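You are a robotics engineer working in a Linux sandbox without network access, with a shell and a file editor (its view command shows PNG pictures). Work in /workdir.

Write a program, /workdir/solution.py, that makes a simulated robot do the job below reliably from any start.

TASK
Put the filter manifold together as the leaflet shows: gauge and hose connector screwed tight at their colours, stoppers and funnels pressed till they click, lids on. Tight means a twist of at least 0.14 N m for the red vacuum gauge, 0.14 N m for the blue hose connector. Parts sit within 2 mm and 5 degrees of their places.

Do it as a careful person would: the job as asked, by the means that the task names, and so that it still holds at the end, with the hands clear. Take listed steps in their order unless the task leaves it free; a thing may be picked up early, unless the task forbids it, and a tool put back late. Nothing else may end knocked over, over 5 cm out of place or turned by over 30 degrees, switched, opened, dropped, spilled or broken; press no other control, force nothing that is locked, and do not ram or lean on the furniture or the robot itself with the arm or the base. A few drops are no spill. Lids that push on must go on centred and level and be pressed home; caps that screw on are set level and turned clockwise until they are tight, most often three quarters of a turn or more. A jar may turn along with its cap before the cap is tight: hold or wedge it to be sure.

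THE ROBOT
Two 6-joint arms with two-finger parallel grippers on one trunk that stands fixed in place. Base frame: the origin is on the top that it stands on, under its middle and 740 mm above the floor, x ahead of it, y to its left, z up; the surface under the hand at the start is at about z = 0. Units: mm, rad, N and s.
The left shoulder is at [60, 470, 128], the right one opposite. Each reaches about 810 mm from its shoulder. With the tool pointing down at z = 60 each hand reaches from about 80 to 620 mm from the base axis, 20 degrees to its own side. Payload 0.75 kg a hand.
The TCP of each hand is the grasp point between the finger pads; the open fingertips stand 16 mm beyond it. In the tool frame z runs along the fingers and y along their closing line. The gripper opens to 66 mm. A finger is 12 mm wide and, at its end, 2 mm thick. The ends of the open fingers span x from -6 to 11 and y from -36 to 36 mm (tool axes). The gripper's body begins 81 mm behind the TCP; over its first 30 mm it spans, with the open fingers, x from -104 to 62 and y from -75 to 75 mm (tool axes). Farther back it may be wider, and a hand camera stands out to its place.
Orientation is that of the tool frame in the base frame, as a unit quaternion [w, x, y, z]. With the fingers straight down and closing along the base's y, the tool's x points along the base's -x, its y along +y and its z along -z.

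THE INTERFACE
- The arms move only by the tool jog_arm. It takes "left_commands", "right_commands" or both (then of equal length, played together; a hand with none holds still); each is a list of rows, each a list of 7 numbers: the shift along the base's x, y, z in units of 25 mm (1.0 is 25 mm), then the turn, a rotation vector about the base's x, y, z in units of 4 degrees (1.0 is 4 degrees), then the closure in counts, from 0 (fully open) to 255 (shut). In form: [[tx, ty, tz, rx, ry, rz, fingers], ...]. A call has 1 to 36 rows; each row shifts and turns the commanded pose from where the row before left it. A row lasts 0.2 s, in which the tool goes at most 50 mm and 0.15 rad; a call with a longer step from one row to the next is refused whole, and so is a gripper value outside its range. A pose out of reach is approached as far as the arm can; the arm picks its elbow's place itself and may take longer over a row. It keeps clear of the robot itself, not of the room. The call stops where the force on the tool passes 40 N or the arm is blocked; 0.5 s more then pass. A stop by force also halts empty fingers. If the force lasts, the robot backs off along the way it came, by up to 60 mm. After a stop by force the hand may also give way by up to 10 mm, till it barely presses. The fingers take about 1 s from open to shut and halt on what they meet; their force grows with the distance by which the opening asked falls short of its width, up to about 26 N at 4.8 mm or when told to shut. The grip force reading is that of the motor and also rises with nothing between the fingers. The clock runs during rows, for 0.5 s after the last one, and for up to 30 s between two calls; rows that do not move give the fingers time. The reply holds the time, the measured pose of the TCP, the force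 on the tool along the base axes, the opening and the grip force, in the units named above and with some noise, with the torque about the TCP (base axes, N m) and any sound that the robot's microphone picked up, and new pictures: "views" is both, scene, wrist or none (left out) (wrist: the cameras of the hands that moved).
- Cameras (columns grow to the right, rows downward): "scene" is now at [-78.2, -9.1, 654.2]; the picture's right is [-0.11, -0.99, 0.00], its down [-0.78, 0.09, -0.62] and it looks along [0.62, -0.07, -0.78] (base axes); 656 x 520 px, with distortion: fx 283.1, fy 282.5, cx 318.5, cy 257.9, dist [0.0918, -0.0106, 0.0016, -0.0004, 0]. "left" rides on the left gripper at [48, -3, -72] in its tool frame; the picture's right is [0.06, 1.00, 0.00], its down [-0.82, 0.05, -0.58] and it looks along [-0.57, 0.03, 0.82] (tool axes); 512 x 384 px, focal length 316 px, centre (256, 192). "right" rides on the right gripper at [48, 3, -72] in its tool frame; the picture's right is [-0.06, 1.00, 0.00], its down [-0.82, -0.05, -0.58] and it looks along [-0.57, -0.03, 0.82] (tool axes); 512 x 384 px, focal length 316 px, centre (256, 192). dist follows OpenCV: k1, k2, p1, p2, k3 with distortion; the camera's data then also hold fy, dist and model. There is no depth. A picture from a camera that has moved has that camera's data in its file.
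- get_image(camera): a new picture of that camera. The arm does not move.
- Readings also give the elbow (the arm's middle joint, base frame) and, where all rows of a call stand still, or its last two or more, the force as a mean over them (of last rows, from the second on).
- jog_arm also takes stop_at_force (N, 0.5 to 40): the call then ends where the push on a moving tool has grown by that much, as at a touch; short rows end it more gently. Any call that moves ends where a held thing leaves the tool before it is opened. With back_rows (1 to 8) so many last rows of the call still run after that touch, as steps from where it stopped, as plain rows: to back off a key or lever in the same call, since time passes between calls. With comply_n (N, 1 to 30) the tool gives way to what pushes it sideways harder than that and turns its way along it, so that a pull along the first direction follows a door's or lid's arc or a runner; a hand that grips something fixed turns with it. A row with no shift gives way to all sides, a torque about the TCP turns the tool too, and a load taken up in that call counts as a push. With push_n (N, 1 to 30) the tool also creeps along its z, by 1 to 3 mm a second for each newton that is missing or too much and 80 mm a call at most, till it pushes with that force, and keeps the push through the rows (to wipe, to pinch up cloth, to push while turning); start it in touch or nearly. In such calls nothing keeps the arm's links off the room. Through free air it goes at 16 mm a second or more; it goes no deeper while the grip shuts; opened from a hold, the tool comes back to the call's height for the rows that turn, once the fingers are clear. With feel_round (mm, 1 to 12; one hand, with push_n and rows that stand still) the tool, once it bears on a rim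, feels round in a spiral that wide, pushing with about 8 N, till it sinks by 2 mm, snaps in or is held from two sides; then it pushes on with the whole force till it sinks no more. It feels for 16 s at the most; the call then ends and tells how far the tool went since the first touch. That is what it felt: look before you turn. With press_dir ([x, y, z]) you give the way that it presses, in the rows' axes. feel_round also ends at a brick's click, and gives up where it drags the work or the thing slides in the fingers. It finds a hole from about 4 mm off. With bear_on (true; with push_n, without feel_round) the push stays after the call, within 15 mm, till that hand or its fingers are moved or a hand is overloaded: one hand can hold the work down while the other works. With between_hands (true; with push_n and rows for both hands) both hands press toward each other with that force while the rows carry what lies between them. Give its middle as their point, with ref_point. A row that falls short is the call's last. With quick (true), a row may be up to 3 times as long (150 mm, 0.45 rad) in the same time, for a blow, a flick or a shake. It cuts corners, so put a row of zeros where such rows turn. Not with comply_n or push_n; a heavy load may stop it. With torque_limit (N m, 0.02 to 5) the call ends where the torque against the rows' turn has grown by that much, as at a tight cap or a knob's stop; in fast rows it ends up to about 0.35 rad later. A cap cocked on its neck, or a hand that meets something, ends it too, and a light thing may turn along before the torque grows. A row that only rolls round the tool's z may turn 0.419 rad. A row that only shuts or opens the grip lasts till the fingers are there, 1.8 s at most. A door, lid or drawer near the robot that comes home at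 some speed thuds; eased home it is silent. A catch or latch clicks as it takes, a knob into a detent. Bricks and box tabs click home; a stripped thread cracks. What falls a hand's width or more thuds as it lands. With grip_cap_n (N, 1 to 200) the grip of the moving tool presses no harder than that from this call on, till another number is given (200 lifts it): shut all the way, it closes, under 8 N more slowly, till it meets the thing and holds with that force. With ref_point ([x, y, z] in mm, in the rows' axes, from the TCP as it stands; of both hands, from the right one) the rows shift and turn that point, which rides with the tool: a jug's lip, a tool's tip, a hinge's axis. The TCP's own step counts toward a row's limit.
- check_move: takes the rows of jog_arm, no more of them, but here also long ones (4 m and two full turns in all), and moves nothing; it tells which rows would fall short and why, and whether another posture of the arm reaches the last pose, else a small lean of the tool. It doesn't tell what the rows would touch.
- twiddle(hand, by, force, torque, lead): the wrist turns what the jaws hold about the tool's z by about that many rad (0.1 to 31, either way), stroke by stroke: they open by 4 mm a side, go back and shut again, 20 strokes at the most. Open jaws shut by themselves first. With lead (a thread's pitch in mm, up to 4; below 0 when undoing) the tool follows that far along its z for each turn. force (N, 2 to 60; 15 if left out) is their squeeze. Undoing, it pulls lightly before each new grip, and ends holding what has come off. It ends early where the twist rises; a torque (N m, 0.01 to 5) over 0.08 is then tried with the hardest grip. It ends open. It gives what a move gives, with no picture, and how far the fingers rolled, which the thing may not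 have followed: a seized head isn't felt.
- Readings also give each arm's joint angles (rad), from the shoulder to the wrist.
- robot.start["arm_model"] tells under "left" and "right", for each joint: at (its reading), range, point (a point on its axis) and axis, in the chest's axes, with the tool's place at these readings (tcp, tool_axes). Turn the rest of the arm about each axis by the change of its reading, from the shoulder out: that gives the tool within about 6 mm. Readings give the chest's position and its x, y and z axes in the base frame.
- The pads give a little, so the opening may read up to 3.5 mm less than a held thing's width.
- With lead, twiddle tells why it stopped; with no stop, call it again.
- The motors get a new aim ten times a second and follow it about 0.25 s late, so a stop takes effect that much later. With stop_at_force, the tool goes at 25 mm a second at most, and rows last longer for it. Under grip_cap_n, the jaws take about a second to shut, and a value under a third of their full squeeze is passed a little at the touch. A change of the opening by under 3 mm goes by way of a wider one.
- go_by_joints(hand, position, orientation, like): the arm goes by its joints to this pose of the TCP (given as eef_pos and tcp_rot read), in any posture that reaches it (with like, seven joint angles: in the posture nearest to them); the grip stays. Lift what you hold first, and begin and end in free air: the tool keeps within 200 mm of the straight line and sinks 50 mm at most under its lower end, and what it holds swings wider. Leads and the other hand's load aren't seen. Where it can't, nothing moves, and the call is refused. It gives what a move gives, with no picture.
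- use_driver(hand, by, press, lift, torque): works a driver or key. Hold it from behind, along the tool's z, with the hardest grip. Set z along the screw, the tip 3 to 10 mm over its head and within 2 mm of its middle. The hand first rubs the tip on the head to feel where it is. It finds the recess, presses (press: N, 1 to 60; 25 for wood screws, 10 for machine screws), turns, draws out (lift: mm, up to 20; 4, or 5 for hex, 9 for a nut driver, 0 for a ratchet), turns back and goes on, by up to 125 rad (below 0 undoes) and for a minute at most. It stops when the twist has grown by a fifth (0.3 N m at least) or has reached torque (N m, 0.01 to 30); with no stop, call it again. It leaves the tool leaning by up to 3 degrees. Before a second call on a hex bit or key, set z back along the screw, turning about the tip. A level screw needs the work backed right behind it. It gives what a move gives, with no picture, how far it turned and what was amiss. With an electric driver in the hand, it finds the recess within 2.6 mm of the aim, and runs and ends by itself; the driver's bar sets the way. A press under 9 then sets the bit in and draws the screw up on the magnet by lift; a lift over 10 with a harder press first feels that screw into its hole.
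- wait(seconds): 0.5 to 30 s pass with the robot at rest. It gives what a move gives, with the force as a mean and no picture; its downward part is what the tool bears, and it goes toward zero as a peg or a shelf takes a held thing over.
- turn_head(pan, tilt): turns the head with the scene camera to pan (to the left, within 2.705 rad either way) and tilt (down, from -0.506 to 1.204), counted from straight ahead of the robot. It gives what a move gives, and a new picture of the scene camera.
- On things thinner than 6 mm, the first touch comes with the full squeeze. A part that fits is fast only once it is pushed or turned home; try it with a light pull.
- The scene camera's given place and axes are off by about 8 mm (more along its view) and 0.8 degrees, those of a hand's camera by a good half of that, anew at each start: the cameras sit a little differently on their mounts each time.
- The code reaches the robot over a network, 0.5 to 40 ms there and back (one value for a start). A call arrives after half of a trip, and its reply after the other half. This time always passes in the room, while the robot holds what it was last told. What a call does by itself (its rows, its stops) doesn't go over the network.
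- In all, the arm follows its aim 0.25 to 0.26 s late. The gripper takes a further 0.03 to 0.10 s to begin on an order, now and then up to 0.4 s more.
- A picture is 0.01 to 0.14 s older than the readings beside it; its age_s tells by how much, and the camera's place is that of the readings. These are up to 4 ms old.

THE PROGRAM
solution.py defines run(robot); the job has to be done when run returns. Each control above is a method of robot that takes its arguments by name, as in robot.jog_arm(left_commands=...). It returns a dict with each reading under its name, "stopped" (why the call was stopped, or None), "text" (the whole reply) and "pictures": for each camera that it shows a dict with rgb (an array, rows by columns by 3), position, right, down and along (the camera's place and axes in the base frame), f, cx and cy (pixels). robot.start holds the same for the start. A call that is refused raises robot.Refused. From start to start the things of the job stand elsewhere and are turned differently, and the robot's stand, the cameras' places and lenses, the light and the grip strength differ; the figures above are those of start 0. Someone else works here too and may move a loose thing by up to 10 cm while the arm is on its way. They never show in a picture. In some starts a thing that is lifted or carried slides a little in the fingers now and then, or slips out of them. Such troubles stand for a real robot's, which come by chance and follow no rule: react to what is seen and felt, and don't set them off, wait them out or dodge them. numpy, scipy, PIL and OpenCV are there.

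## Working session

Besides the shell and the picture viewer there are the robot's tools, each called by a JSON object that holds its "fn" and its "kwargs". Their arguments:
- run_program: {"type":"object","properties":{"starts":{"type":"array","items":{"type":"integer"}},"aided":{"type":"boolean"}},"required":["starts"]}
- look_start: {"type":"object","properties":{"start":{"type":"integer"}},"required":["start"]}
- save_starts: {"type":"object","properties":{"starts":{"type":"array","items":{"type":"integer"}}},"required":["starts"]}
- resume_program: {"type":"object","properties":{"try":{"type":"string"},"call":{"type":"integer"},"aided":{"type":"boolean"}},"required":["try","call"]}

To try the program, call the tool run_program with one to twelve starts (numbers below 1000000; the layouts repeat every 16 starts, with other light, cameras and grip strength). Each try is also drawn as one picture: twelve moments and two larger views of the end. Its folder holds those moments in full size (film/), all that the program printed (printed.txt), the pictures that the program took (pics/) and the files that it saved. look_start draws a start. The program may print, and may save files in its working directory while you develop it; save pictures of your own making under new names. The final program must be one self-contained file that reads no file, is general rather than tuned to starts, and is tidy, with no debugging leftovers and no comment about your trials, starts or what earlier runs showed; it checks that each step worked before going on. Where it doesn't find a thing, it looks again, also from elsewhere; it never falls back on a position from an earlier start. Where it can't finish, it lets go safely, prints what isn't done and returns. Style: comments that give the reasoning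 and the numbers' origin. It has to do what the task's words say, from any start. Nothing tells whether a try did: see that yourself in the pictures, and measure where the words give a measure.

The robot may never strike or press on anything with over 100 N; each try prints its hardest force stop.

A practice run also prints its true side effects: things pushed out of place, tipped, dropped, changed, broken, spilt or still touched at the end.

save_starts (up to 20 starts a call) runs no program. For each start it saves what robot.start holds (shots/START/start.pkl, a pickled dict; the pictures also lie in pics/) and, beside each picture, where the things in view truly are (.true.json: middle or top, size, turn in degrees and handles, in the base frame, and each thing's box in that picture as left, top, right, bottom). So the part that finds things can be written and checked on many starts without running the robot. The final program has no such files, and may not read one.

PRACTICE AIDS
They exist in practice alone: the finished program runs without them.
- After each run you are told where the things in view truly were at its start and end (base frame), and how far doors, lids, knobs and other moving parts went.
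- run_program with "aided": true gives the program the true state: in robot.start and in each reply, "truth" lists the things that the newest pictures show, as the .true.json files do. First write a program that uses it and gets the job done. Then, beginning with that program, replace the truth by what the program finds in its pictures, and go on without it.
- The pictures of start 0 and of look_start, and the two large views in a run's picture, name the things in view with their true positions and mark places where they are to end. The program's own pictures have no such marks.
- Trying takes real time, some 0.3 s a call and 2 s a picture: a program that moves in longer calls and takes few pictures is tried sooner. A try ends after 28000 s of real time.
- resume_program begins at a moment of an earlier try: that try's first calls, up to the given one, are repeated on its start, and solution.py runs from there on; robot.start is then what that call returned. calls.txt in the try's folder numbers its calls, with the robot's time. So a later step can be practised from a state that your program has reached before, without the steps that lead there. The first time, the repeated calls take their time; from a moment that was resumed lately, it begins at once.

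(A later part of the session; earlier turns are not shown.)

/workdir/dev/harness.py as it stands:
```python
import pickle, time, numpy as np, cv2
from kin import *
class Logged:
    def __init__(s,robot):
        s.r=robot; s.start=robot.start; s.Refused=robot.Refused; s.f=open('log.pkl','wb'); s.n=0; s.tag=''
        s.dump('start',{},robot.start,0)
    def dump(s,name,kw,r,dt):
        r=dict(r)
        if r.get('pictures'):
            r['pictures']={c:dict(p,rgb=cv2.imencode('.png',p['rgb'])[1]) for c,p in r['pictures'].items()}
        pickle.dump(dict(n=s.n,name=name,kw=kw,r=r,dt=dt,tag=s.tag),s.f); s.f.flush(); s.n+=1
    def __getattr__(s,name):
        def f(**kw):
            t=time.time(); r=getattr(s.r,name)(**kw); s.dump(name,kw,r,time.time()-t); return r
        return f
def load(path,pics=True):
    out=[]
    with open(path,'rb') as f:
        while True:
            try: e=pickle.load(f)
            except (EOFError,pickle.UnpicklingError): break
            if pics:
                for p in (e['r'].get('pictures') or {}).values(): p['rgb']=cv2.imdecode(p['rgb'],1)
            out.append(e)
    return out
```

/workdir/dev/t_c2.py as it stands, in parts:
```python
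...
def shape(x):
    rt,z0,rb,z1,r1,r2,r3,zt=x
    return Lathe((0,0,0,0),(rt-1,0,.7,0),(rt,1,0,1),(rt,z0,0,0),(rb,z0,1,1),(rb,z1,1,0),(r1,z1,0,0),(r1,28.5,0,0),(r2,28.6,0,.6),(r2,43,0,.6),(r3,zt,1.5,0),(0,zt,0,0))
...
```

{"fn": "run_program", "kwargs": {"starts": [136,137,138,139,140,141,142,143,144,146,150,151]}}

```text
start 136: the program ran to its end; ended at 1420 s after 625 calls; force stops 0; side effects: none; picture: runs/024_start136/film.png
truly, at the start (base frame, mm): steel manifold middle [330.0, -30.0, 38.0], turned -90.0 degrees; filter base middle [429.0, 406.0, 31.0], turned -179.0 degrees; glass frit middle [367.0, 373.0, 17.0], turned -90.0 degrees; funnel lid middle [367.0, -257.0, 19.0], turned -90.0 degrees; filter base middle [441.0, -82.0, 25.0], turned 15.0 degrees; glass frit middle [367.0, 285.0, 17.0], turned -90.0 degrees; funnel lid middle [367.0, -345.0, 19.0], turned -90.0 degrees; filter base middle [443.0, 234.0, 31.0], turned -171.0 degrees; glass frit middle [367.0, 197.0, 17.0], turned -90.0 degrees; funnel lid middle [367.0, -433.0, 19.0], turned -90.0 degrees; blue stopper middle [232.0, 346.0, 15.0], turned -83.0 degrees; filter funnel middle [465.0, -189.0, 42.0], turned -41.0 degrees; blue stopper middle [250.0, 261.0, 19.0], turned 118.0 degrees; filter funnel middle [591.0, -343.0, 39.0], turned 152.0 degrees; blue stopper middle [194.0, 93.0, 13.0], turned -138.0 degrees; filter funnel middle [486.0, -483.0, 42.0], turned 82.0 degrees
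truly, at the end (base frame, mm): steel manifold middle [327.0, -29.0, 38.0], turned -89.0 degrees; funnel lid middle [328.0, -29.0, 186.0], turned -60.0 degrees; funnel lid middle [327.0, 53.0, 186.0], turned 60.0 degrees; funnel lid middle [329.0, -112.0, 186.0], turned -47.0 degrees; blue stopper middle [326.0, 52.0, 74.0], turned -83.0 degrees; filter funnel middle [328.0, -30.0, 142.0], turned -23.0 degrees; blue stopper middle [327.0, -29.0, 74.0], turned 104.0 degrees; filter funnel middle [327.0, 52.0, 142.0], turned -163.0 degrees; blue stopper middle [328.0, -111.0, 74.0], turned -166.0 degrees; filter funnel middle [328.0, -111.0, 142.0], turned 139.0 degrees; red vacuum gauge middle [326.0, 107.0, 73.0], turned 17.0 degrees; blue hose connector middle [329.0, -166.0, 77.0], turned -134.0 degrees; yellow coupling middle [250.0, -632.0, 14.0], turned -126.0 degrees; blue coupling middle [250.0, -585.0, 14.0], turned -126.0 degrees; red coupling middle [250.0, 572.0, 14.0], turned 51.0 degrees; red coupling middle [250.0, -538.0, 14.0], turned -126.0 degrees
The manifold is assembled.

start 137: the program ran to its end; ended at 1575 s after 727 calls; force stops 0; side effects: none; picture: runs/024_start137/film.png
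truly, at the start (base frame, mm): steel manifold middle [340.0, -172.0, 38.0], turned 3.0 degrees; filter base middle [460.0, 39.0, 25.0], turned 165.0 degrees; glass frit middle [367.0, 323.0, 17.0], turned -90.0 degrees; funnel lid middle [367.0, -307.0, 19.0], turned -90.0 degrees; filter base middle [482.0, 293.0, 31.0], turned 39.0 degrees; glass frit middle [367.0, 235.0, 17.0], turned -90.0 degrees; funnel lid middle [367.0, -395.0, 19.0], turned -90.0 degrees; filter base middle [374.0, -39.0, 25.0], turned 45.0 degrees; glass frit middle [367.0, 147.0, 17.0], turned -90.0 degrees; funnel lid middle [367.0, -483.0, 19.0], turned -90.0 degrees; blue stopper middle [176.0, 332.0, 13.0], turned 35.0 degrees; filter funnel middle [455.0, -307.0, 45.0], turned -90.0 degrees; blue stopper middle [259.0, 175.0, 19.0], turned 6.0 degrees; filter funnel middle [560.0, -453.0, 39.0], turned -145.0 degrees; blue stopper middle [149.0, 70.0, 13.0], turned 67.0 degrees; filter funnel middle [466.0, -523.0, 45.0], turned -104.0 degrees
truly, at the end (base frame, mm): steel manifold middle [339.0, -175.0, 38.0], turned 2.0 degrees; glass frit middle [421.0, -172.0, 111.0], turned 137.0 degrees; funnel lid middle [421.0, -173.0, 186.0], turned -149.0 degrees; funnel lid middle [258.0, -178.0, 186.0], turned -44.0 degrees; funnel lid middle [340.0, -174.0, 186.0], turned -26.0 degrees; blue stopper middle [257.0, -178.0, 74.0], turned -161.0 degrees; filter funnel middle [258.0, -178.0, 142.0], turned -58.0 degrees; blue stopper middle [339.0, -175.0, 74.0], turned -147.0 degrees; filter funnel middle [422.0, -172.0, 142.0], turned -115.0 degrees; blue stopper middle [421.0, -172.0, 74.0], turned 12.0 degrees; filter funnel middle [339.0, -175.0, 142.0], turned -60.0 degrees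; red vacuum gauge middle [202.0, -179.0, 73.0], turned 145.0 degrees; blue coupling middle [250.0, -635.0, 14.0], turned -126.0 degrees; red coupling middle [250.0, -588.0, 14.0], turned -126.0 degrees; yellow coupling middle [250.0, -682.0, 14.0], turned -126.0 degrees; red coupling middle [250.0, 522.0, 14.0], turned 51.0 degrees
Trying again: the stopper is not where it was
The manifold is assembled.

start 138: the program ran to its end; ended at 1543 s after 684 calls; force stops 0; side effects: none; picture: runs/024_start138/film.png
truly, at the start (base frame, mm): steel manifold middle [330.0, -80.0, 38.0], turned -90.0 degrees; filter base middle [606.0, 224.0, 25.0], turned 157.0 degrees; glass frit middle [367.0, 323.0, 17.0], turned -90.0 degrees; funnel lid middle [367.0, -307.0, 19.0], turned -90.0 degrees; filter base middle [459.0, 21.0, 25.0], turned 152.0 degrees; glass frit middle [367.0, 235.0, 17.0], turned -90.0 degrees; funnel lid middle [367.0, -395.0, 19.0], turned -90.0 degrees; filter base middle [132.0, 271.0, 25.0], turned 127.0 degrees; glass frit middle [367.0, 147.0, 17.0], turned -90.0 degrees; funnel lid middle [367.0, -483.0, 19.0], turned -90.0 degrees; blue stopper middle [258.0, 287.0, 19.0], turned 0.0 degrees; filter funnel middle [470.0, -241.0, 42.0], turned 88.0 degrees; blue stopper middle [252.0, 193.0, 19.0], turned -22.0 degrees; filter funnel middle [455.0, -395.0, 45.0], turned -90.0 degrees; blue stopper middle [170.0, 147.0, 13.0], turned 12.0 degrees; filter funnel middle [620.0, -417.0, 39.0], turned 75.0 degrees
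truly, at the end (base frame, mm): steel manifold middle [325.0, -79.0, 38.0], turned -89.0 degrees; filter base middle [325.0, -80.0, 85.0], turned 116.0 degrees; glass frit middle [324.0, 2.0, 111.0], turned -118.0 degrees; funnel lid middle [324.0, 3.0, 186.0], turned -14.0 degrees; filter base middle [326.0, -161.0, 85.0], turned 143.0 degrees; glass frit middle [325.0, -80.0, 111.0], turned -71.0 degrees; funnel lid middle [325.0, -79.0, 186.0], turned -88.0 degrees; filter base middle [324.0, 2.0, 85.0], turned 142.0 degrees; glass frit middle [327.0, -161.0, 111.0], turned 10.0 degrees; funnel lid middle [327.0, -162.0, 186.0], turned -49.0 degrees; blue stopper middle [325.0, -79.0, 74.0], turned -75.0 degrees; filter funnel middle [324.0, 2.0, 142.0], turned 106.0 degrees; blue stopper middle [324.0, 3.0, 74.0], turned -41.0 degrees; filter funnel middle [325.0, -80.0, 142.0], turned -39.0 degrees; blue stopper middle [326.0, -161.0, 74.0], turned -15.0 degrees; filter funnel middle [326.0, -161.0, 142.0], turned 106.0 degrees
The manifold is assembled.

start 139: the program ran to its end; ended at 1479 s after 646 calls; force stops 0; side effects: none; picture: runs/024_start139/film.png
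truly, at the start (base frame, mm): steel manifold middle [284.0, -82.0, 38.0], turned -91.0 degrees; filter base middle [424.0, 304.0, 31.0], turned 5.0 degrees; glass frit middle [317.0, 323.0, 17.0], turned -90.0 degrees; funnel lid middle [317.0, -307.0, 19.0], turned -90.0 degrees; filter base middle [511.0, 261.0, 25.0], turned -67.0 degrees; glass frit middle [317.0, 235.0, 17.0], turned -90.0 degrees; funnel lid middle [317.0, -395.0, 19.0], turned -90.0 degrees; filter base middle [395.0, 51.0, 25.0], turned 75.0 degrees; glass frit middle [317.0, 147.0, 17.0], turned -90.0 degrees; funnel lid middle [311.0, -519.0, 19.0], turned -152.0 degrees; blue stopper middle [258.0, 338.0, 19.0], turned 56.0 degrees; filter funnel middle [417.0, -253.0, 44.0], turned 141.0 degrees; blue stopper middle [227.0, 274.0, 19.0], turned -136.0 degrees; filter funnel middle [405.0, -395.0, 45.0], turned -90.0 degrees; blue stopper middle [201.0, 149.0, 19.0], turned -17.0 degrees; filter funnel middle [406.0, -498.0, 45.0], turned 145.0 degrees
truly, at the end (base frame, mm): steel manifold middle [284.0, -82.0, 38.0], turned -91.0 degrees; filter base middle [285.0, 1.0, 85.0], turned 63.0 degrees; glass frit middle [285.0, 0.0, 111.0], turned 149.0 degrees; funnel lid middle [285.0, 2.0, 186.0], turned -76.0 degrees; filter base middle [284.0, -82.0, 85.0], turned -110.0 degrees; glass frit middle [283.0, -81.0, 111.0], turned -169.0 degrees; funnel lid middle [284.0, -82.0, 186.0], turned -49.0 degrees; filter base middle [283.0, -164.0, 85.0], turned 67.0 degrees; glass frit middle [283.0, -164.0, 111.0], turned 15.0 degrees; funnel lid middle [283.0, -164.0, 186.0], turned -88.0 degrees; blue stopper middle [284.0, -82.0, 74.0], turned -6.0 degrees; filter funnel middle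 [283.0, -164.0, 142.0], turned 170.0 degrees; blue stopper middle [285.0, 0.0, 74.0], turned -136.0 degrees; filter funnel middle [285.0, 1.0, 142.0], turned -48.0 degrees; blue stopper middle [283.0, -164.0, 74.0], turned -35.0 degrees; filter funnel middle [284.0, -82.0, 142.0], turned -156.0 degrees
The manifold is assembled.

start 140: the program ran to its end; ended at 1471 s after 644 calls; force stops 0; side effects: none; picture: runs/024_start140/film.png
truly, at the start (base frame, mm): steel manifold middle [323.0, -79.0, 38.0], turned -88.0 degrees; filter base middle [538.0, 317.0, 25.0], turned -123.0 degrees; glass frit middle [367.0, 323.0, 17.0], turned -90.0 degrees; funnel lid middle [393.0, -308.0, 19.0], turned 145.0 degrees; filter base middle [263.0, 168.0, 31.0], turned 20.0 degrees; glass frit middle [367.0, 235.0, 17.0], turned -90.0 degrees; funnel lid middle [367.0, -395.0, 19.0], turned -90.0 degrees; filter base middle [458.0, 112.0, 31.0], turned 164.0 degrees; glass frit middle [367.0, 147.0, 17.0], turned -90.0 degrees; funnel lid middle [367.0, -493.0, 19.0], turned -21.0 degrees; blue stopper middle [248.0, 380.0, 13.0], turned -143.0 degrees; filter funnel middle [469.0, -191.0, 39.0], turned 2.0 degrees; blue stopper middle [134.0, 197.0, 13.0], turned -51.0 degrees; filter funnel middle [455.0, -395.0, 45.0], turned -90.0 degrees; blue stopper middle [198.0, 211.0, 13.0], turned 96.0 degrees; filter funnel middle [455.0, -483.0, 45.0], turned -90.0 degrees
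truly, at the end (base frame, mm): steel manifold middle [322.0, -79.0, 38.0], turned -88.0 degrees; filter base middle [320.0, 3.0, 85.0], turned -165.0 degrees; glass frit middle [320.0, 2.0, 111.0], turned -134.0 degrees; funnel lid middle [320.0, 3.0, 186.0], turned -138.0 degrees; filter base middle [325.0, -161.0, 85.0], turned -18.0 degrees; glass frit middle [322.0, -79.0, 111.0], turned -146.0 degrees; funnel lid middle [322.0, -79.0, 186.0], turned -31.0 degrees; filter base middle [322.0, -79.0, 85.0], turned 138.0 degrees; funnel lid middle [325.0, -161.0, 186.0], turned 29.0 degrees; blue stopper middle [320.0, 3.0, 74.0], turned 105.0 degrees; filter funnel middle [325.0, -161.0, 142.0], turned 21.0 degrees; blue stopper middle [325.0, -161.0, 74.0], turned -126.0 degrees; filter funnel middle [322.0, -79.0, 142.0], turned -28.0 degrees; blue stopper middle [322.0, -79.0, 74.0], turned 42.0 degrees; filter funnel middle [320.0, 3.0, 142.0], turned -12.0 degrees; red vacuum gauge middle [318.0, 58.0, 73.0], turned -70.0 degrees
The manifold is assembled.

start 141: the program ran to its end; ended at 1801 s after 695 calls; force stops 0; side effects: none; picture: runs/024_start141/film.png
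truly, at the start (base frame, mm): steel manifold middle [330.0, -115.0, 38.0], turned 21.0 degrees; filter base middle [437.0, 355.0, 31.0], turned -81.0 degrees; glass frit middle [367.0, 323.0, 17.0], turned -90.0 degrees; funnel lid middle [367.0, -307.0, 19.0], turned -90.0 degrees; filter base middle [602.0, 210.0, 25.0], turned -13.0 degrees; glass frit middle [367.0, 235.0, 17.0], turned -90.0 degrees; funnel lid middle [367.0, -395.0, 19.0], turned -90.0 degrees; filter base middle [370.0, 55.0, 25.0], turned -92.0 degrees; glass frit middle [367.0, 147.0, 17.0], turned -90.0 degrees; funnel lid middle [321.0, -519.0, 19.0], turned -101.0 degrees; blue stopper middle [198.0, 348.0, 13.0], turned 176.0 degrees; filter funnel middle [455.0, -307.0, 45.0], turned -90.0 degrees; blue stopper middle [253.0, 248.0, 19.0], turned 169.0 degrees; filter funnel middle [455.0, -395.0, 45.0], turned -90.0 degrees; blue stopper middle [193.0, 145.0, 13.0], turned 176.0 degrees; filter funnel middle [420.0, -482.0, 45.0], turned -150.0 degrees
truly, at the end (base frame, mm): steel manifold middle [331.0, -120.0, 38.0], turned 19.0 degrees; filter base middle [381.0, -92.0, 89.0], turned -74.0 degrees; glass frit middle [356.0, -92.0, 89.0], turned 16.0 degrees; funnel lid middle [367.0, -307.0, 19.0], turned -90.0 degrees; filter base middle [330.0, -121.0, 86.0], turned -40.0 degrees; glass frit middle [329.0, -121.0, 111.0], turned -8.0 degrees; funnel lid middle [367.0, -395.0, 19.0], turned -90.0 degrees; filter base middle [253.0, -147.0, 85.0], turned -106.0 degrees; glass frit middle [253.0, -147.0, 111.0], turned -7.0 degrees; funnel lid middle [321.0, -519.0, 19.0], turned -101.0 degrees; blue stopper middle [331.0, -120.0, 74.0], turned -102.0 degrees; filter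 funnel middle [455.0, -307.0, 45.0], turned -90.0 degrees; blue stopper middle [393.0, -92.0, 89.0], turned -88.0 degrees; filter funnel middle [455.0, -395.0, 45.0], turned -90.0 degrees; blue stopper middle [253.0, -147.0, 74.0], turned -79.0 degrees; filter funnel middle [420.0, -482.0, 45.0], turned -150.0 degrees
Trying again: stopped in row 8 (right hand): the held thing left the tool; the commanded pose is now the measured one
Trying again: the stopper is not where it was
Trying again: out of reach
Trying again: the manifold has moved
Trying again: the manifold has moved
Trying again: the manifold has moved
Trying again: the manifold has moved
Trying again: the manifold has moved
Trying again: the manifold has moved
Trying again: the manifold has moved
Trying again: the manifold has moved
Trying again: the manifold has moved
Trying again: the manifold has moved
Trying again: the manifold has moved
Stopped: the frit will not go home
Not done: frit, funnel, funnel, funnel, lid, lid, lid

start 142: the program ran to its end; ended at 1505 s after 676 calls; force stops 0; side effects: none; picture: runs/024_start142/film.png
truly, at the start (base frame, mm): steel manifold middle [286.0, -32.0, 38.0], turned -90.0 degrees; filter base middle [423.0, 119.0, 25.0], turned 54.0 degrees; glass frit middle [317.0, 373.0, 17.0], turned -90.0 degrees; funnel lid middle [317.0, -257.0, 19.0], turned -90.0 degrees; filter base middle [429.0, 211.0, 31.0], turned 48.0 degrees; glass frit middle [317.0, 285.0, 17.0], turned -90.0 degrees; funnel lid middle [317.0, -345.0, 19.0], turned -90.0 degrees; filter base middle [156.0, 77.0, 25.0], turned -134.0 degrees; glass frit middle [317.0, 197.0, 17.0], turned -90.0 degrees; funnel lid middle [316.0, -467.0, 19.0], turned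 -22.0 degrees; blue stopper middle [236.0, 400.0, 19.0], turned -11.0 degrees; filter funnel middle [413.0, -152.0, 39.0], turned -166.0 degrees; blue stopper middle [171.0, 264.0, 15.0], turned -40.0 degrees; filter funnel middle [431.0, -341.0, 45.0], turned -108.0 degrees; blue stopper middle [90.0, 184.0, 13.0], turned -113.0 degrees; filter funnel middle [421.0, -480.0, 44.0], turned -142.0 degrees
truly, at the end (base frame, mm): steel manifold middle [286.0, -32.0, 38.0], turned -90.0 degrees; funnel lid middle [286.0, 50.0, 186.0], turned -104.0 degrees; funnel lid middle [287.0, -32.0, 186.0], turned -44.0 degrees; funnel lid middle [286.0, -115.0, 186.0], turned 40.0 degrees; blue stopper middle [286.0, -32.0, 74.0], turned -28.0 degrees; filter funnel middle [286.0, 50.0, 142.0], turned -149.0 degrees; blue stopper middle [285.0, 50.0, 74.0], turned -131.0 degrees; filter funnel middle [286.0, -32.0, 142.0], turned 43.0 degrees; blue stopper middle [286.0, -114.0, 74.0], turned -114.0 degrees; filter funnel middle [286.0, -114.0, 142.0], turned -65.0 degrees; red vacuum gauge middle [285.0, 105.0, 73.0], turned -160.0 degrees; blue hose connector middle [286.0, -169.0, 77.0], turned 144.0 degrees; yellow coupling middle [200.0, -632.0, 14.0], turned -126.0 degrees; yellow hose middle [380.0, -632.0, 10.0]; blue coupling middle [200.0, -585.0, 14.0], turned -126.0 degrees; red hose middle [380.0, 572.0, 10.0]
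The manifold is assembled.

start 143: the program ran to its end; ended at 1438 s after 627 calls; force stops 0; side effects: none; picture: runs/024_start143/film.png
truly, at the start (base frame, mm): steel manifold middle [290.0, -24.0, 38.0], turned -88.0 degrees; filter base middle [414.0, 402.0, 31.0], turned -10.0 degrees; glass frit middle [317.0, 373.0, 17.0], turned -90.0 degrees; funnel lid middle [317.0, -257.0, 19.0], turned -90.0 degrees; filter base middle [105.0, 245.0, 25.0], turned -121.0 degrees; glass frit middle [317.0, 285.0, 17.0], turned -90.0 degrees; funnel lid middle [317.0, -345.0, 19.0], turned -90.0 degrees; filter base middle [165.0, 32.0, 25.0], turned 53.0 degrees; glass frit middle [317.0, 197.0, 17.0], turned -90.0 degrees; funnel lid middle [317.0, -433.0, 19.0], turned -90.0 degrees; blue stopper middle [232.0, 373.0, 19.0], turned -90.0 degrees; filter funnel middle [421.0, -132.0, 39.0], turned -101.0 degrees; blue stopper middle [246.0, 192.0, 19.0], turned 117.0 degrees; filter funnel middle [443.0, -346.0, 45.0], turned -46.0 degrees; blue stopper middle [113.0, 116.0, 13.0], turned -51.0 degrees; filter funnel middle [551.0, -445.0, 39.0], turned -38.0 degrees
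truly, at the end (base frame, mm): steel manifold middle [289.0, -24.0, 38.0], turned -88.0 degrees; funnel lid middle [286.0, 57.0, 186.0], turned -159.0 degrees; funnel lid middle [292.0, -106.0, 186.0], turned -57.0 degrees; funnel lid middle [289.0, -24.0, 186.0], turned -29.0 degrees; blue stopper middle [286.0, 58.0, 74.0], turned -133.0 degrees; filter funnel middle [286.0, 58.0, 142.0], turned -81.0 degrees; blue stopper middle [289.0, -24.0, 74.0], turned 103.0 degrees; filter funnel middle [292.0, -106.0, 142.0], turned -15.0 degrees; blue stopper middle [292.0, -106.0, 74.0], turned -64.0 degrees; filter funnel middle [289.0, -23.0, 142.0], turned 24.0 degrees; red vacuum gauge middle [284.0, 113.0, 73.0], turned -25.0 degrees; blue hose connector middle [294.0, -160.0, 77.0], turned -90.0 degrees; yellow coupling middle [200.0, -632.0, 14.0], turned -126.0 degrees; yellow hose middle [380.0, -632.0, 10.0]; blue coupling middle [200.0, -585.0, 14.0], turned -126.0 degrees; red coupling middle [200.0, 572.0, 14.0], turned 51.0 degrees
The manifold is assembled.

start 144: the program ran to its end; ended at 1535 s after 674 calls; force stops 0; side effects: none; picture: runs/024_start144/film.png
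truly, at the start (base frame, mm): steel manifold middle [336.0, -79.0, 38.0], turned -89.0 degrees; filter base middle [519.0, 387.0, 16.0], turned 92.0 degrees; glass frit middle [367.0, 323.0, 17.0], turned -90.0 degrees; funnel lid middle [367.0, -307.0, 19.0], turned -90.0 degrees; filter base middle [505.0, 199.0, 25.0], turned -52.0 degrees; glass frit middle [367.0, 235.0, 17.0], turned -90.0 degrees; funnel lid middle [406.0, -399.0, 19.0], turned 123.0 degrees; filter base middle [196.0, 26.0, 25.0], turned -180.0 degrees; glass frit middle [367.0, 147.0, 17.0], turned -90.0 degrees; funnel lid middle [367.0, -483.0, 19.0], turned -90.0 degrees; blue stopper middle [301.0, 378.0, 15.0], turned -84.0 degrees; filter funnel middle [465.0, -251.0, 43.0], turned 51.0 degrees; blue stopper middle [236.0, 238.0, 16.0], turned 36.0 degrees; filter funnel middle [613.0, -375.0, 39.0], turned -40.0 degrees; blue stopper middle [144.0, 130.0, 13.0], turned -47.0 degrees; filter funnel middle [647.0, -515.0, 39.0], turned -58.0 degrees
truly, at the end (base frame, mm): steel manifold middle [334.0, -78.0, 38.0], turned -89.0 degrees; filter base middle [332.0, 3.0, 85.0], turned 113.0 degrees; glass frit middle [333.0, 3.0, 111.0], turned -131.0 degrees; funnel lid middle [336.0, -161.0, 186.0], turned -74.0 degrees; filter base middle [335.0, -79.0, 85.0], turned -109.0 degrees; glass frit middle [334.0, -79.0, 111.0], turned -144.0 degrees; funnel lid middle [333.0, 3.0, 186.0], turned 130.0 degrees; filter base middle [336.0, -161.0, 85.0], turned 168.0 degrees; glass frit middle [337.0, -161.0, 111.0], turned 19.0 degrees; funnel lid middle [335.0, -80.0, 186.0], turned 50.0 degrees; blue stopper middle [334.0, -78.0, 74.0], turned 152.0 degrees; filter funnel middle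 [335.0, -79.0, 142.0], turned 84.0 degrees; blue stopper middle [332.0, 4.0, 74.0], turned 128.0 degrees; filter funnel middle [336.0, -161.0, 142.0], turned -9.0 degrees; blue stopper middle [337.0, -160.0, 74.0], turned -90.0 degrees; filter funnel middle [332.0, 3.0, 142.0], turned 5.0 degrees
The manifold is assembled.

start 146: the program ran to its end; ended at 1521 s after 716 calls; force stops 0; side effects: none; picture: runs/024_start146/film.png
truly, at the start (base frame, mm): steel manifold middle [267.0, -24.0, 38.0], turned 175.0 degrees; filter base middle [419.0, 336.0, 31.0], turned 30.0 degrees; glass frit middle [319.0, 374.0, 17.0], turned -92.0 degrees; funnel lid middle [317.0, -257.0, 19.0], turned -90.0 degrees; filter base middle [526.0, 253.0, 25.0], turned -171.0 degrees; glass frit middle [316.0, 286.0, 17.0], turned -92.0 degrees; funnel lid middle [317.0, -345.0, 19.0], turned -90.0 degrees; filter base middle [373.0, 96.0, 25.0], turned -98.0 degrees; glass frit middle [314.0, 198.0, 17.0], turned -92.0 degrees; funnel lid middle [320.0, -462.0, 19.0], turned -90.0 degrees; blue stopper middle [186.0, 383.0, 16.0], turned 25.0 degrees; filter funnel middle [386.0, -148.0, 39.0], turned -96.0 degrees; blue stopper middle [117.0, 254.0, 13.0], turned 101.0 degrees; filter funnel middle [459.0, -342.0, 43.0], turned -7.0 degrees; blue stopper middle [227.0, 222.0, 19.0], turned -15.0 degrees; filter funnel middle [405.0, -433.0, 45.0], turned -90.0 degrees
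truly, at the end (base frame, mm): steel manifold middle [265.0, -31.0, 38.0], turned 173.0 degrees; filter base middle [265.0, -31.0, 85.0], turned -6.0 degrees; glass frit middle [265.0, -31.0, 111.0], turned -112.0 degrees; funnel lid middle [265.0, -32.0, 186.0], turned -67.0 degrees; filter base middle [347.0, -41.0, 85.0], turned 151.0 degrees; glass frit middle [347.0, -41.0, 111.0], turned -66.0 degrees; funnel lid middle [183.0, -22.0, 186.0], turned -36.0 degrees; filter base middle [184.0, -22.0, 85.0], turned -162.0 degrees; glass frit middle [183.0, -21.0, 111.0], turned -113.0 degrees; funnel lid middle [347.0, -41.0, 186.0], turned -22.0 degrees; filter funnel middle [265.0, -31.0, 142.0], turned -27.0 degrees; blue stopper middle [265.0, -31.0, 74.0], turned 110.0 degrees; filter funnel middle [347.0, -41.0, 142.0], turned 47.0 degrees; blue stopper middle [346.0, -41.0, 74.0], turned 25.0 degrees; filter funnel middle [184.0, -22.0, 142.0], turned -23.0 degrees; red vacuum gauge middle [401.0, -47.0, 73.0], turned 176.0 degrees
The manifold is assembled.

start 150: the program ran to its end; ended at 1689 s after 771 calls; force stops 0; side effects: none; picture: runs/024_start150/film.png
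truly, at the start (base frame, mm): steel manifold middle [336.0, -68.0, 38.0], turned -173.0 degrees; filter base middle [196.0, 293.0, 25.0], turned -111.0 degrees; glass frit middle [375.0, 373.0, 17.0], turned -88.0 degrees; funnel lid middle [367.0, -257.0, 19.0], turned -90.0 degrees; filter base middle [493.0, 335.0, 31.0], turned 102.0 degrees; glass frit middle [378.0, 285.0, 17.0], turned -88.0 degrees; funnel lid middle [367.0, -345.0, 19.0], turned -90.0 degrees; filter base middle [500.0, 416.0, 31.0], turned -114.0 degrees; glass frit middle [381.0, 198.0, 17.0], turned -88.0 degrees; funnel lid middle [388.0, -474.0, 19.0], turned 18.0 degrees; blue stopper middle [270.0, 342.0, 19.0], turned 123.0 degrees; filter funnel middle [624.0, -304.0, 39.0], turned 116.0 degrees; blue stopper middle [272.0, 209.0, 19.0], turned 17.0 degrees; filter funnel middle [455.0, -345.0, 45.0], turned -90.0 degrees; blue stopper middle [181.0, 78.0, 13.0], turned -144.0 degrees; filter funnel middle [631.0, -412.0, 39.0], turned -54.0 degrees
truly, at the end (base frame, mm): steel manifold middle [332.0, -74.0, 38.0], turned -172.0 degrees; filter base middle [413.0, -63.0, 85.0], turned 149.0 degrees; glass frit middle [413.0, -63.0, 111.0], turned 114.0 degrees; funnel lid middle [413.0, -64.0, 186.0], turned -37.0 degrees; glass frit middle [333.0, -73.0, 111.0], turned -167.0 degrees; funnel lid middle [250.0, -85.0, 186.0], turned -47.0 degrees; filter base middle [332.0, -74.0, 85.0], turned -178.0 degrees; funnel lid middle [333.0, -74.0, 186.0], turned 164.0 degrees; filter funnel middle [413.0, -63.0, 142.0], turned 62.0 degrees; filter funnel middle [251.0, -85.0, 142.0], turned -38.0 degrees; blue stopper middle [413.0, -63.0, 74.0], turned -165.0 degrees; filter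 funnel middle [332.0, -74.0, 142.0], turned -46.0 degrees; red vacuum gauge middle [468.0, -56.0, 73.0], turned -104.0 degrees; blue hose connector middle [196.0, -92.0, 77.0], turned 151.0 degrees; yellow coupling middle [250.0, -632.0, 14.0], turned -126.0 degrees; blue coupling middle [250.0, -585.0, 14.0], turned -126.0 degrees
The manifold is assembled.

start 151: the program ran to its end; ended at 2614 s after 911 calls; force stops 0; side effects: none; picture: runs/024_start151/film.png
truly, at the start (base frame, mm): steel manifold middle [336.0, -61.0, 38.0], turned 18.0 degrees; filter base middle [620.0, 267.0, 25.0], turned -43.0 degrees; glass frit middle [367.0, 373.0, 17.0], turned -90.0 degrees; funnel lid middle [367.0, -257.0, 19.0], turned -90.0 degrees; filter base middle [465.0, 412.0, 31.0], turned -127.0 degrees; glass frit middle [367.0, 285.0, 17.0], turned -90.0 degrees; funnel lid middle [367.0, -345.0, 19.0], turned -90.0 degrees; filter base middle [292.0, 370.0, 31.0], turned 78.0 degrees; glass frit middle [367.0, 197.0, 17.0], turned -90.0 degrees; funnel lid middle [367.0, -433.0, 19.0], turned -90.0 degrees; blue stopper middle [198.0, 404.0, 13.0], turned 99.0 degrees; filter funnel middle [449.0, -217.0, 45.0], turned 8.0 degrees; blue stopper middle [166.0, 274.0, 13.0], turned 143.0 degrees; filter funnel middle [512.0, -345.0, 43.0], turned 126.0 degrees; blue stopper middle [258.0, 222.0, 19.0], turned -56.0 degrees; red vacuum gauge middle [217.0, -238.0, 21.0], turned 91.0 degrees
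truly, at the end (base frame, mm): steel manifold middle [336.0, -62.0, 38.0], turned 18.0 degrees; filter base middle [257.0, -87.0, 85.0], turned -115.0 degrees; glass frit middle [425.0, -30.0, 113.0], turned 21.0 degrees; funnel lid middle [367.0, -257.0, 19.0], turned -90.0 degrees; filter base middle [336.0, -62.0, 85.0], turned 178.0 degrees; glass frit middle [336.0, -62.0, 111.0], turned -71.0 degrees; funnel lid middle [367.0, -345.0, 19.0], turned -90.0 degrees; filter base middle [419.0, -35.0, 89.0], turned 160.0 degrees; glass frit middle [257.0, -87.0, 111.0], turned -161.0 degrees; funnel lid middle [367.0, -433.0, 19.0], turned -90.0 degrees; blue stopper middle [336.0, -62.0, 74.0], turned -121.0 degrees; filter funnel middle [449.0, -217.0, 45.0], turned 8.0 degrees; filter funnel middle [512.0, -345.0, 43.0], turned 126.0 degrees; blue stopper middle [415.0, -37.0, 78.0], turned -92.0 degrees; filter funnel middle [475.0, -474.0, 43.0], turned -92.0 degrees; red vacuum gauge middle [205.0, -104.0, 73.0], turned 84.0 degrees
Trying again: the stopper is not where it was
Trying again: the manifold has moved
Stopped: no frit is to be found
Not done: frit, funnel, funnel, funnel, lid, lid, lid
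```

View /workdir/runs/024_start141/film.png

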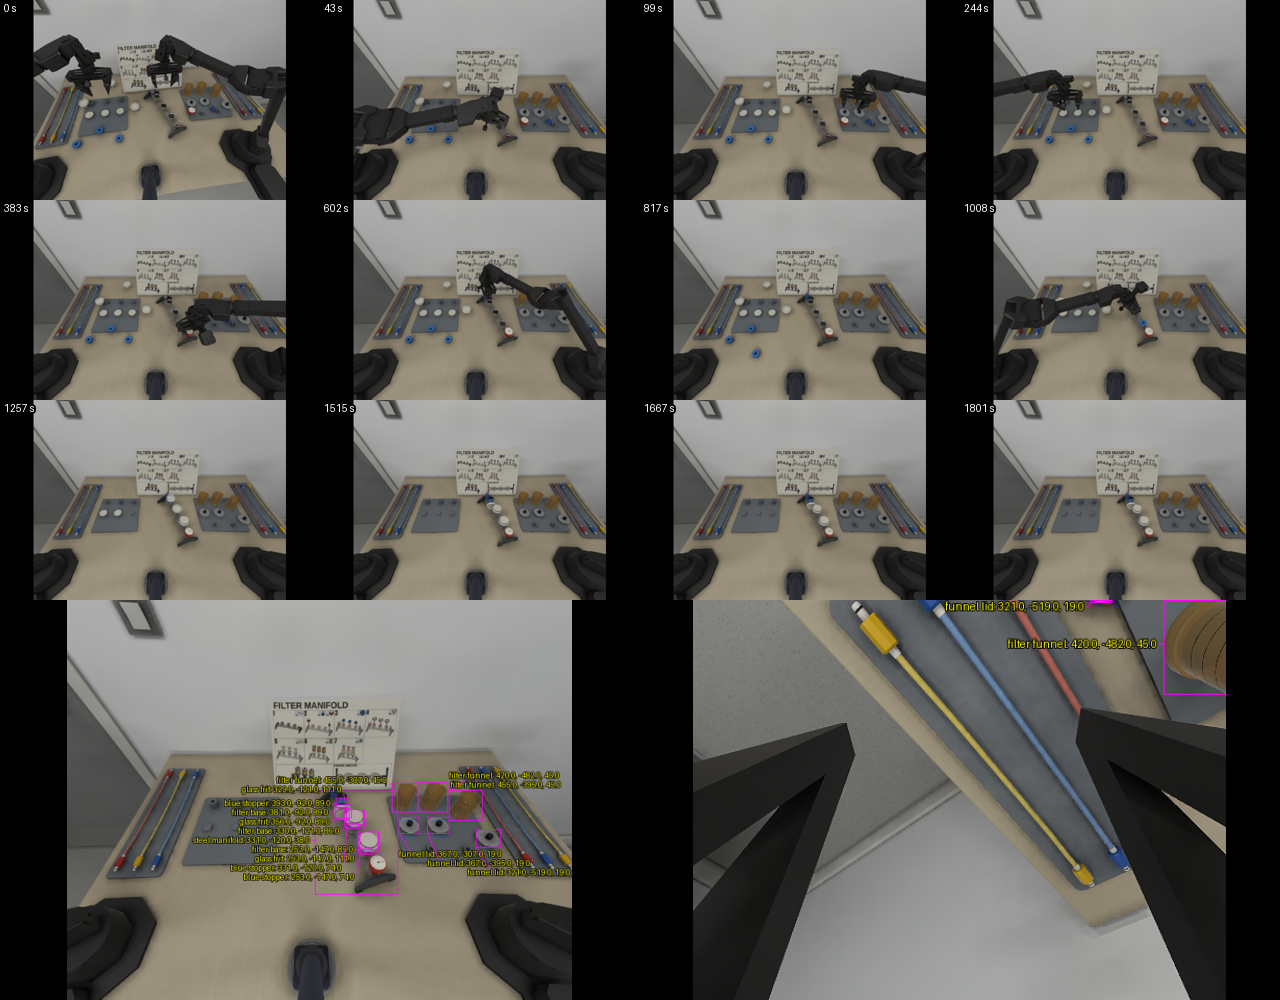

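```bash
cd /workdir; ls runs/024_start141 runs/024_start141/film; ls runs/024_start141/pics | wc -l; head -c 1500 runs/024_start141/calls.txt; echo; cat dev/show.py; cat dev/devtail.py
```

```text
runs/024_start141:
calls.txt
film
film.png
pics
printed.txt
solution.py

runs/024_start141/film:
00_0s.png
01_43s.png
02_99s.png
03_244s.png
04_383s.png
05_602s.png
06_817s.png
07_1008s.png
08_1257s.png
09_1515s.png
10_1667s.png
11_1801s.png
430
1 0.8 s go_by_joints
2 6.3 s jog_arm
3 7.0 s go_by_joints
4 12.8 s jog_arm
5 13.9 s turn_head
6 16.0 s turn_head
7 23.8 s jog_arm
8 27.4 s jog_arm
9 31.8 s jog_arm
10 34.7 s jog_arm
11 37.2 s jog_arm
12 40.0 s jog_arm
13 42.6 s jog_arm
14 50.1 s jog_arm
15 56.2 s jog_arm
16 60.1 s jog_arm
17 65.5 s jog_arm
18 68.5 s jog_arm
19 70.8 s jog_arm
20 73.8 s jog_arm
21 77.5 s jog_arm
22 82.1 s jog_arm
23 83.2 s turn_head
24 87.7 s jog_arm
25 91.5 s jog_arm
26 98.6 s jog_arm
27 102.2 s jog_arm
28 107.4 s jog_arm
29 111.0 s jog_arm
30 118.4 s jog_arm
31 122.0 s jog_arm
32 128.8 s jog_arm
33 132.3 s jog_arm
34 140.3 s jog_arm
35 143.9 s jog_arm
36 149.7 s jog_arm
37 153.3 s jog_arm
38 163.3 s jog_arm
39 166.9 s jog_arm
40 176.1 s jog_arm
41 179.8 s jog_arm
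42 185.9 s jog_arm
43 189.7 s jog_arm
44 195.5 s jog_arm
45 202.2 s jog_arm
46 205.8 s jog_arm
47 211.8 s jog_arm
48 215.4 s jog_arm
49 220.8 s jog_arm
50 224.0 s jog_arm
51 229.8 s jog_arm
52 233.4 s jog_arm
53 240.4 s jog_arm
54 244.0 s jog_arm
55 251.4 s jog_arm
56 254.8 s jog_arm
57 262.2 s jog_arm
58 265.8 s jog_arm
59 273.9 s jog_arm
60 277.3 s jog_arm
61 283.8 s jog_arm
62 287.4 s jog_arm
63 295.4 s jog_arm
64 300.9 s jog_arm
65 302.4 s jog_arm
66 303.7 s jog_arm
67 304.6 s jog_arm
68 305.5 s jog_arm
69 307.0 s jog_arm
70 307.8 s jog_arm
71 309.7 s jog_arm
72 312.1 s jog_arm
73 313.6 s jog_arm
74 315.4 s jog_arm
75 316.1 s jog_arm
76 317.6 s jog_arm
77 318.6 s jog_arm
78 319.3 s go_by_joints
79 324.7 s jog_arm
80 325.7 s turn_
import sys, cv2, numpy as np
sys.path.insert(0,'/workdir/dev')
from harness import load
# show.py out cols scale crop(x0,y0,x1,y1|-) run:n[,n..][:cam] ...   wrist pictures are turned by 180 deg
out,cols,sc,crop=sys.argv[1],int(sys.argv[2]),float(sys.argv[3]),sys.argv[4]
ims=[]
for a in sys.argv[5:]:
    a=a.split(':'); L=load(f'/workdir/runs/{a[0]}/log.pkl',pics=False); ns=[]
    for t in a[1].split(','):
        if '-' in t: i,j=t.split('-'); ns+=range(int(i),int(j)+1)
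        else: ns.append(int(t))
    for e in L:
        if e['n'] in ns:
            for c,p in (e['r'].get('pictures') or {}).items():
                if len(a)>2 and c!=a[2]: continue
                im=cv2.imdecode(p['rgb'],1)[...,::-1]
                if c!='scene': im=im[::-1,::-1]
                if crop!='-': x0,y0,x1,y1=map(int,crop.split(',')); im=im[y0:y1,x0:x1]
                im=cv2.resize(np.ascontiguousarray(im),None,fx=sc,fy=sc,interpolation=cv2.INTER_CUBIC if sc>1 else cv2.INTER_AREA)
                if ims and im.shape!=ims[0].shape: im=cv2.resize(im,ims[0].shape[1::-1],interpolation=cv2.INTER_AREA)
                cv2.putText(im,f"{a[0][4:]}:{e['n']}{c[0]} {e['tag'][:28]}",(3,13),0,0.42,(0,255,255),1); ims.append(im)
while len(ims)%cols: ims.append(np.zeros_like(ims[0]))
cv2.imwrite(out,np.vstack([np.hstack(ims[i:i+cols]) for i in range(0,len(ims),cols)]))
import time,pickle,types,copy,traceback
from harness import Logged
np.set_printoptions(precision=1,suppress=True,linewidth=200)
_m=types.ModuleType(__name__); _m.__dict__.update(globals()); sys.modules[__name__]=_m
DEG=np.array([1,1,1,57.3,57.3,57.3]); LOG=open('notes.txt','w'); RB=[None]; JOB=[None]
class P(pickle.Pickler):
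    def persistent_id(s,o):
        if o is RB[0]: return 'robot'
        if isinstance(o,dict) and 'rgb' in o: return 'pic'
        for k,v in SHAPES.items():
            if o is v: return 'shape '+k
class U(pickle.Unpickler):
    def persistent_load(s,p): return RB[0] if p=='robot' else None if p=='pic' else SHAPES[p[6:]]
def note(*a):
    if a and a[0]=='VIEW':
        v=a[1]; P(VIEWS).dump(dict(n=RB[0].n-1,pose=v.pose,hidden=np.packbits(v.hidden),rest=a[2:])); VIEWS.flush(); return
    if a and a[0] in ('STEP','TRY'):
        with open('ck_%d.pkl'%(RB[0].n-1),'wb') as f: P(f).dump(JOB[0])
    print(RB[0].n-1,*a,file=LOG,flush=True)
VIEWS=open('views.pkl','wb')
_run=run; _Job=Job; _init=Job.__init__
def _new_init(s,robot):
    if RESUME:
        s.__dict__.update(other_hand=[],goal=None,shunned=[],duds=[],strayed=False,bare=np.zeros(TABLE.shape[:2]))
        s.__dict__.update(U(open(RESUME,'rb')).load().__dict__)
        for a in s.arms: a.reply=dict(a.reply,pictures={})
        s.begin=lambda: None
    else: _init(s,robot)
    JOB[0]=s
Job.__init__=_new_init
P.reducer_override=lambda s,o: (str,('',)) if isinstance(o,types.LambdaType) and o.__name__=='<lambda>' else NotImplemented
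def run(robot):
    RB[0]=Logged(robot); t=time.process_time()
    if RESUME: RB[0].n=int(RESUME.split('ck_')[1][:-4])+1
    try: _run(RB[0])
    except Exception: print(''.join(traceback.format_exc().splitlines(True)[-9:])); note(traceback.format_exc())
    finally: note('END cpu %.0f'%(time.process_time()-t))
```

```bash
cd /workdir && ls runs/024_start141/pics | grep png | tr '\n' ' ' | cut -c1-3000; echo; sed -n '380,620p' runs/024_start141/calls.txt | awk '{printf "%s:%s%s ",$1,$2,($4=="jog_arm"?"":substr($4,1,2))}'; cat runs/024_start141/pics/$(ls runs/024_start141/pics | grep json | sed -n 100p)
```

```text
000_left.png 000_right.png 000_scene.png 007_scene.png 008_scene.png 009_left.png 011_left.png 012_left.png 014_left.png 015_left.png 017_left.png 018_left.png 022_right.png 024_right.png 025_right.png 027_right.png 028_right.png 030_right.png 031_right.png 034_scene.png 035_right.png 036_right.png 038_right.png 040_right.png 041_right.png 043_right.png 044_right.png 046_right.png 047_right.png 049_right.png 050_right.png 052_right.png 053_right.png 055_right.png 056_right.png 058_right.png 059_right.png 061_right.png 062_right.png 064_right.png 066_left.png 068_left.png 069_left.png 070_left.png 072_left.png 073_left.png 074_left.png 076_left.png 077_left.png 078_left.png 080_left.png 081_left.png 082_left.png 084_left.png 085_left.png 086_left.png 088_left.png 089_left.png 092_right.png 093_right.png 099_right.png 100_right.png 109_scene.png 110_right.png 111_right.png 112_right.png 113_right.png 120_right.png 121_right.png 122_right.png 135_right.png 136_right.png 141_right.png 154_right.png 166_right.png 179_right.png 195_right.png 196_right.png 198_right.png 204_right.png 205_right.png 206_right.png 219_right.png 220_right.png 225_right.png 237_right.png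 249_right.png 261_right.png 284_right.png 306_right.png 328_right.png 329_right.png 330_right.png 336_scene.png 337_left.png 338_left.png 341_right.png 342_right.png 348_right.png 349_right.png 351_right.png 366_right.png 369_left.png 370_left.png 377_left.png 378_left.png 379_left.png 400_right.png 404_left.png 405_left.png 411_left.png 412_left.png 413_left.png 440_right.png 441_right.png 442_right.png 448_right.png 449_right.png 450_right.png 467_right.png 470_left.png 471_left.png 477_left.png 478_left.png 479_left.png 502_right.png 506_left.png 507_left.png 513_left.png 514_left.png 515_left.png 534_right.png 538_left.png 539_left.png 545_left.png 546_left.png 547_left.png 558_right.png 562_left.png 563_left.png 569_left.png 570_left.png 571_left.png 587_right.png 591_left.png 592_left.png 598_left.png 599_left.png 600_left.png 628_right.png 629_right.png 630_right.png 633_scene.png 634_right.png 635_right.png 640_right.png 641_right.png 642_right.png 644_scene.png 645_right.png 646_right.png 651_right.png 652_right.png 653_right.png 655_scene.png 656_right.png 657_right.png 662_right.png 663_right.png 664_right.png 666_scene.png 667_right.png 668_right.png 673_right.png 674_right.png 675_right.png 677_scene.png 678_right.png 679_right.png 684_right.png 685_right.png 686_right.png 688_scene.png 689_right.png 690_right.png 695_right.png 696_right.png 697_right.png 699_scene.png 700_right.png 701_right.png 706_right.png 707_right.png 708_right.png 710_scene.png 711_right.png 712_right.png 717_right.png 718_right.png 719_right.png 721_scene.png 722_right.png 723_right.png 728_right.png 729_right.png 730_right.png 732_scene.png 733_right.png 734_right.png 739_right.png 740_right.png 741_right.png 743_scene.png 744_right.png 745_right.png 

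380:997.5 381:998.5 382:999.4 383:1000.3 384:1001.2 385:1002.6 386:1003.9 387:1005.2 388:1005.9 389:1008.1 390:1014.8 391:1021.6 392:1026.0 393:1027.4 394:1028.7 395:1029.6 396:1030.5 397:1032.1 398:1032.8 399:1035.1 400:1040.2 401:1042.4 402:1043.8 403:1044.7 404:1045.6 405:1046.5 406:1047.5 407:1048.4 408:1049.3 409:1050.2 410:1051.2 411:1052.1 412:1053.0 413:1053.9 414:1054.8 415:1056.2 416:1056.9 417:1058.8 418:1060.4 419:1068.0 420:1072.8 421:1074.3 422:1075.5 423:1076.4 424:1077.3 425:1078.7 426:1079.4 427:1081.5 428:1087.0 429:1089.0 430:1090.7 431:1091.6 432:1092.5 433:1093.5 434:1094.4 435:1095.3 436:1096.2 437:1097.2 438:1098.1 439:1099.0 440:1100.3 441:1101.2 442:1102.2 443:1103.1 444:1104.0 445:1104.9 446:1105.9 447:1106.8 448:1108.1 449:1108.8 450:1110.8 451:1117.5 452:1124.3 453:1131.4 454:1139.2 455:1140.3 456:1141.8 457:1142.8 458:1143.8 459:1144.7 460:1146.0 461:1146.7 462:1148.7 463:1153.9 464:1156.1 465:1157.8 466:1159.0 467:1159.9 468:1160.8 469:1161.8 470:1162.7 471:1163.6 472:1164.7 473:1165.6 474:1166.6 475:1167.7 476:1168.8 477:1169.9 478:1171.0 479:1172.4 480:1173.1 481:1175.2 482:1181.6 483:1188.0 484:1195.4 485:1203.1 486:1205.7 487:1207.1 488:1208.1 489:1209.1 490:1210.0 491:1211.3 492:1212.0 493:1214.2 494:1220.6 495:1222.9 496:1224.5 497:1225.6 498:1226.8 499:1227.9 500:1228.8 501:1229.9 502:1231.3 503:1232.0 504:1234.1 505:1241.1 506:1248.5 507:1256.8 508:1264.5 509:1265.9 510:1267.3 511:1268.5 512:1269.4 513:1270.3 514:1271.8 515:1272.6 516:1274.5 517:1279.6 518:1281.6 519:1283.0 520:1283.9 521:1284.9 522:1285.8 523:1286.7 524:1287.6 525:1288.6 526:1289.7 527:1290.8 528:1291.8 529:1292.7 530:1294.0 531:1294.7 532:1296.5 533:1303.0 534:1309.8 535:1317.3 536:1325.0 537:1326.8 538:1328.2 539:1329.3 540:1330.2 541:1331.2 542:1332.5 543:1333.2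 544:1335.1 545:1340.0 546:1341.9 547:1343.7 548:1344.6 549:1345.5 550:1346.4 551:1347.3 552:1348.3 553:1349.2 554:1350.1 555:1351.0 556:1352.6 557:1353.7 558:1354.6 559:1355.5 560:1356.5 561:1357.4 562:1358.3 563:1359.2 564:1360.8 565:1361.9 566:1363.0 567:1364.3 568:1366.1 569:1367.6 570:1369.8 571:1370.5 572:1371.2go 573:1377.4 574:1383.8 575:1387.3 576:1392.9 577:1399.7 578:1400.7tu 579:1409.3 580:1413.8 581:1415.6 582:1416.9 583:1417.9 584:1418.7go 585:1422.0 586:1425.6 587:1431.2 588:1438.0 589:1439.0tu 590:1447.8 591:1451.5 592:1453.5 593:1455.0 594:1455.7 595:1456.4go 596:1459.2 597:1462.8 598:1468.3 599:1475.1 600:1476.1tu 601:1484.9 602:1489.9 603:1491.7 604:1493.0 605:1493.9 606:1494.7go 607:1498.7 608:1502.3 609:1507.7 610:1514.5 611:1515.5tu 612:1524.3 613:1528.6 614:1530.4 615:1531.7 616:1532.7 617:1533.4go 618:1536.6 619:1540.2 620:1545.8 {"position": [330.5, -158.7, 181.7], "right": [-0.1605, -0.987, 0.0099], "down": [-0.3996, 0.0742, 0.9137], "along": [-0.9025, 0.1427, -0.4063], "f": 315.8, "cx": 256.0, "cy": 192.0, "age_s": 0.12}
```

```bash
cd /workdir && cat > dev/pics.py <<'E'
import sys,cv2,glob,numpy as np
# pics.py out cols scale crop|- run n,n,...
out,cols,sc,crop,run=sys.argv[1],int(sys.argv[2]),float(sys.argv[3]),sys.argv[4],sys.argv[5]; ims=[]
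for n in sys.argv[6].split(','):
    f=glob.glob(f'/workdir/runs/{run}/pics/{int(n):03d}_*.png')[0]; im=cv2.imread(f)
    if 'scene' not in f: im=im[::-1,::-1]
    if crop!='-': x0,y0,x1,y1=map(int,crop.split(',')); im=im[y0:y1,x0:x1]
    im=cv2.resize(np.ascontiguousarray(im),None,fx=sc,fy=sc,interpolation=cv2.INTER_CUBIC if sc>1 else cv2.INTER_AREA)
    if ims and im.shape!=ims[0].shape: im=cv2.resize(im,ims[0].shape[1::-1],interpolation=cv2.INTER_AREA)
    cv2.putText(im,f.split('/')[-1][:-4],(3,13),0,0.45,(0,255,255),1); ims.append(im)
while len(ims)%cols: ims.append(np.zeros_like(ims[0]))
cv2.imwrite(out,np.vstack([np.hstack(ims[i:i+cols]) for i in range(0,len(ims),cols)]))
E
python dev/pics.py tmp/a.png 3 0.9 - 024_start141 440,467,502,587,598,600,628,629,630; ls runs/024_start151/pics | grep png | tr '\n' ' ' | sed 's/.png//g' | cut -c700-2600
```

```text
ight 195_right 196_right 198_right 211_right 212_right 217_right 226_right 234_right 243_right 251_right 260_right 269_right 277_right 286_right 294_right 303_right 311_right 320_right 328_right 347_right 349_left 350_left 356_left 357_left 358_left 376_left 377_left 378_left 384_left 385_left 386_left 413_right 415_left 422_scene 423_left 424_left 425_left 426_left 432_left 433_left 434_left 454_right 455_right 456_right 466_right 468_left 469_left 476_left 477_left 478_left 495_right 497_left 498_left 505_left 506_left 507_left 528_right 532_left 533_left 539_left 540_left 541_left 558_left 559_left 560_left 561_left 567_left 568_left 569_left 583_right 585_left 586_left 592_left 593_left 594_left 609_right 611_left 612_left 618_left 619_left 620_left 640_left 641_left 643_left 645_scene 646_right 647_right 652_right 653_right 654_right 656_scene 657_right 658_right 659_right 660_right 661_right 662_right 663_right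 664_right 666_left 667_left 668_left 669_left 670_left 671_left 672_left 673_left 675_right 677_right 678_right 679_right 680_right 681_right 682_right 683_right 684_right 685_right 687_left 688_left 690_right 691_right 692_right 693_right 695_left 697_left 698_left 699_left 700_left 701_left 702_left 703_left 704_left 705_left 706_left 707_left 708_left 710_right 711_right 712_right 713_right 714_right 715_right 716_right 718_right 719_right 720_right 721_right 722_right 723_right 724_right 725_right 726_right 727_right 728_right 729_right 731_scene 732_scene 733_scene 734_scene 735_right 736_right 737_right 738_right 739_right 740_right 741_right 742_right 743_right 744_right 745_right 746_right 747_right 748_right 749_right 750_right 752_left 753_left 754_left 755_left 756_left 757_left 758_left 759_left 762_right 763_right 764_right 765_right 766_right 767_right 768_right 769_right 770_right 771_right 772_right 773_right 774_right 775_right 776_right 7
```

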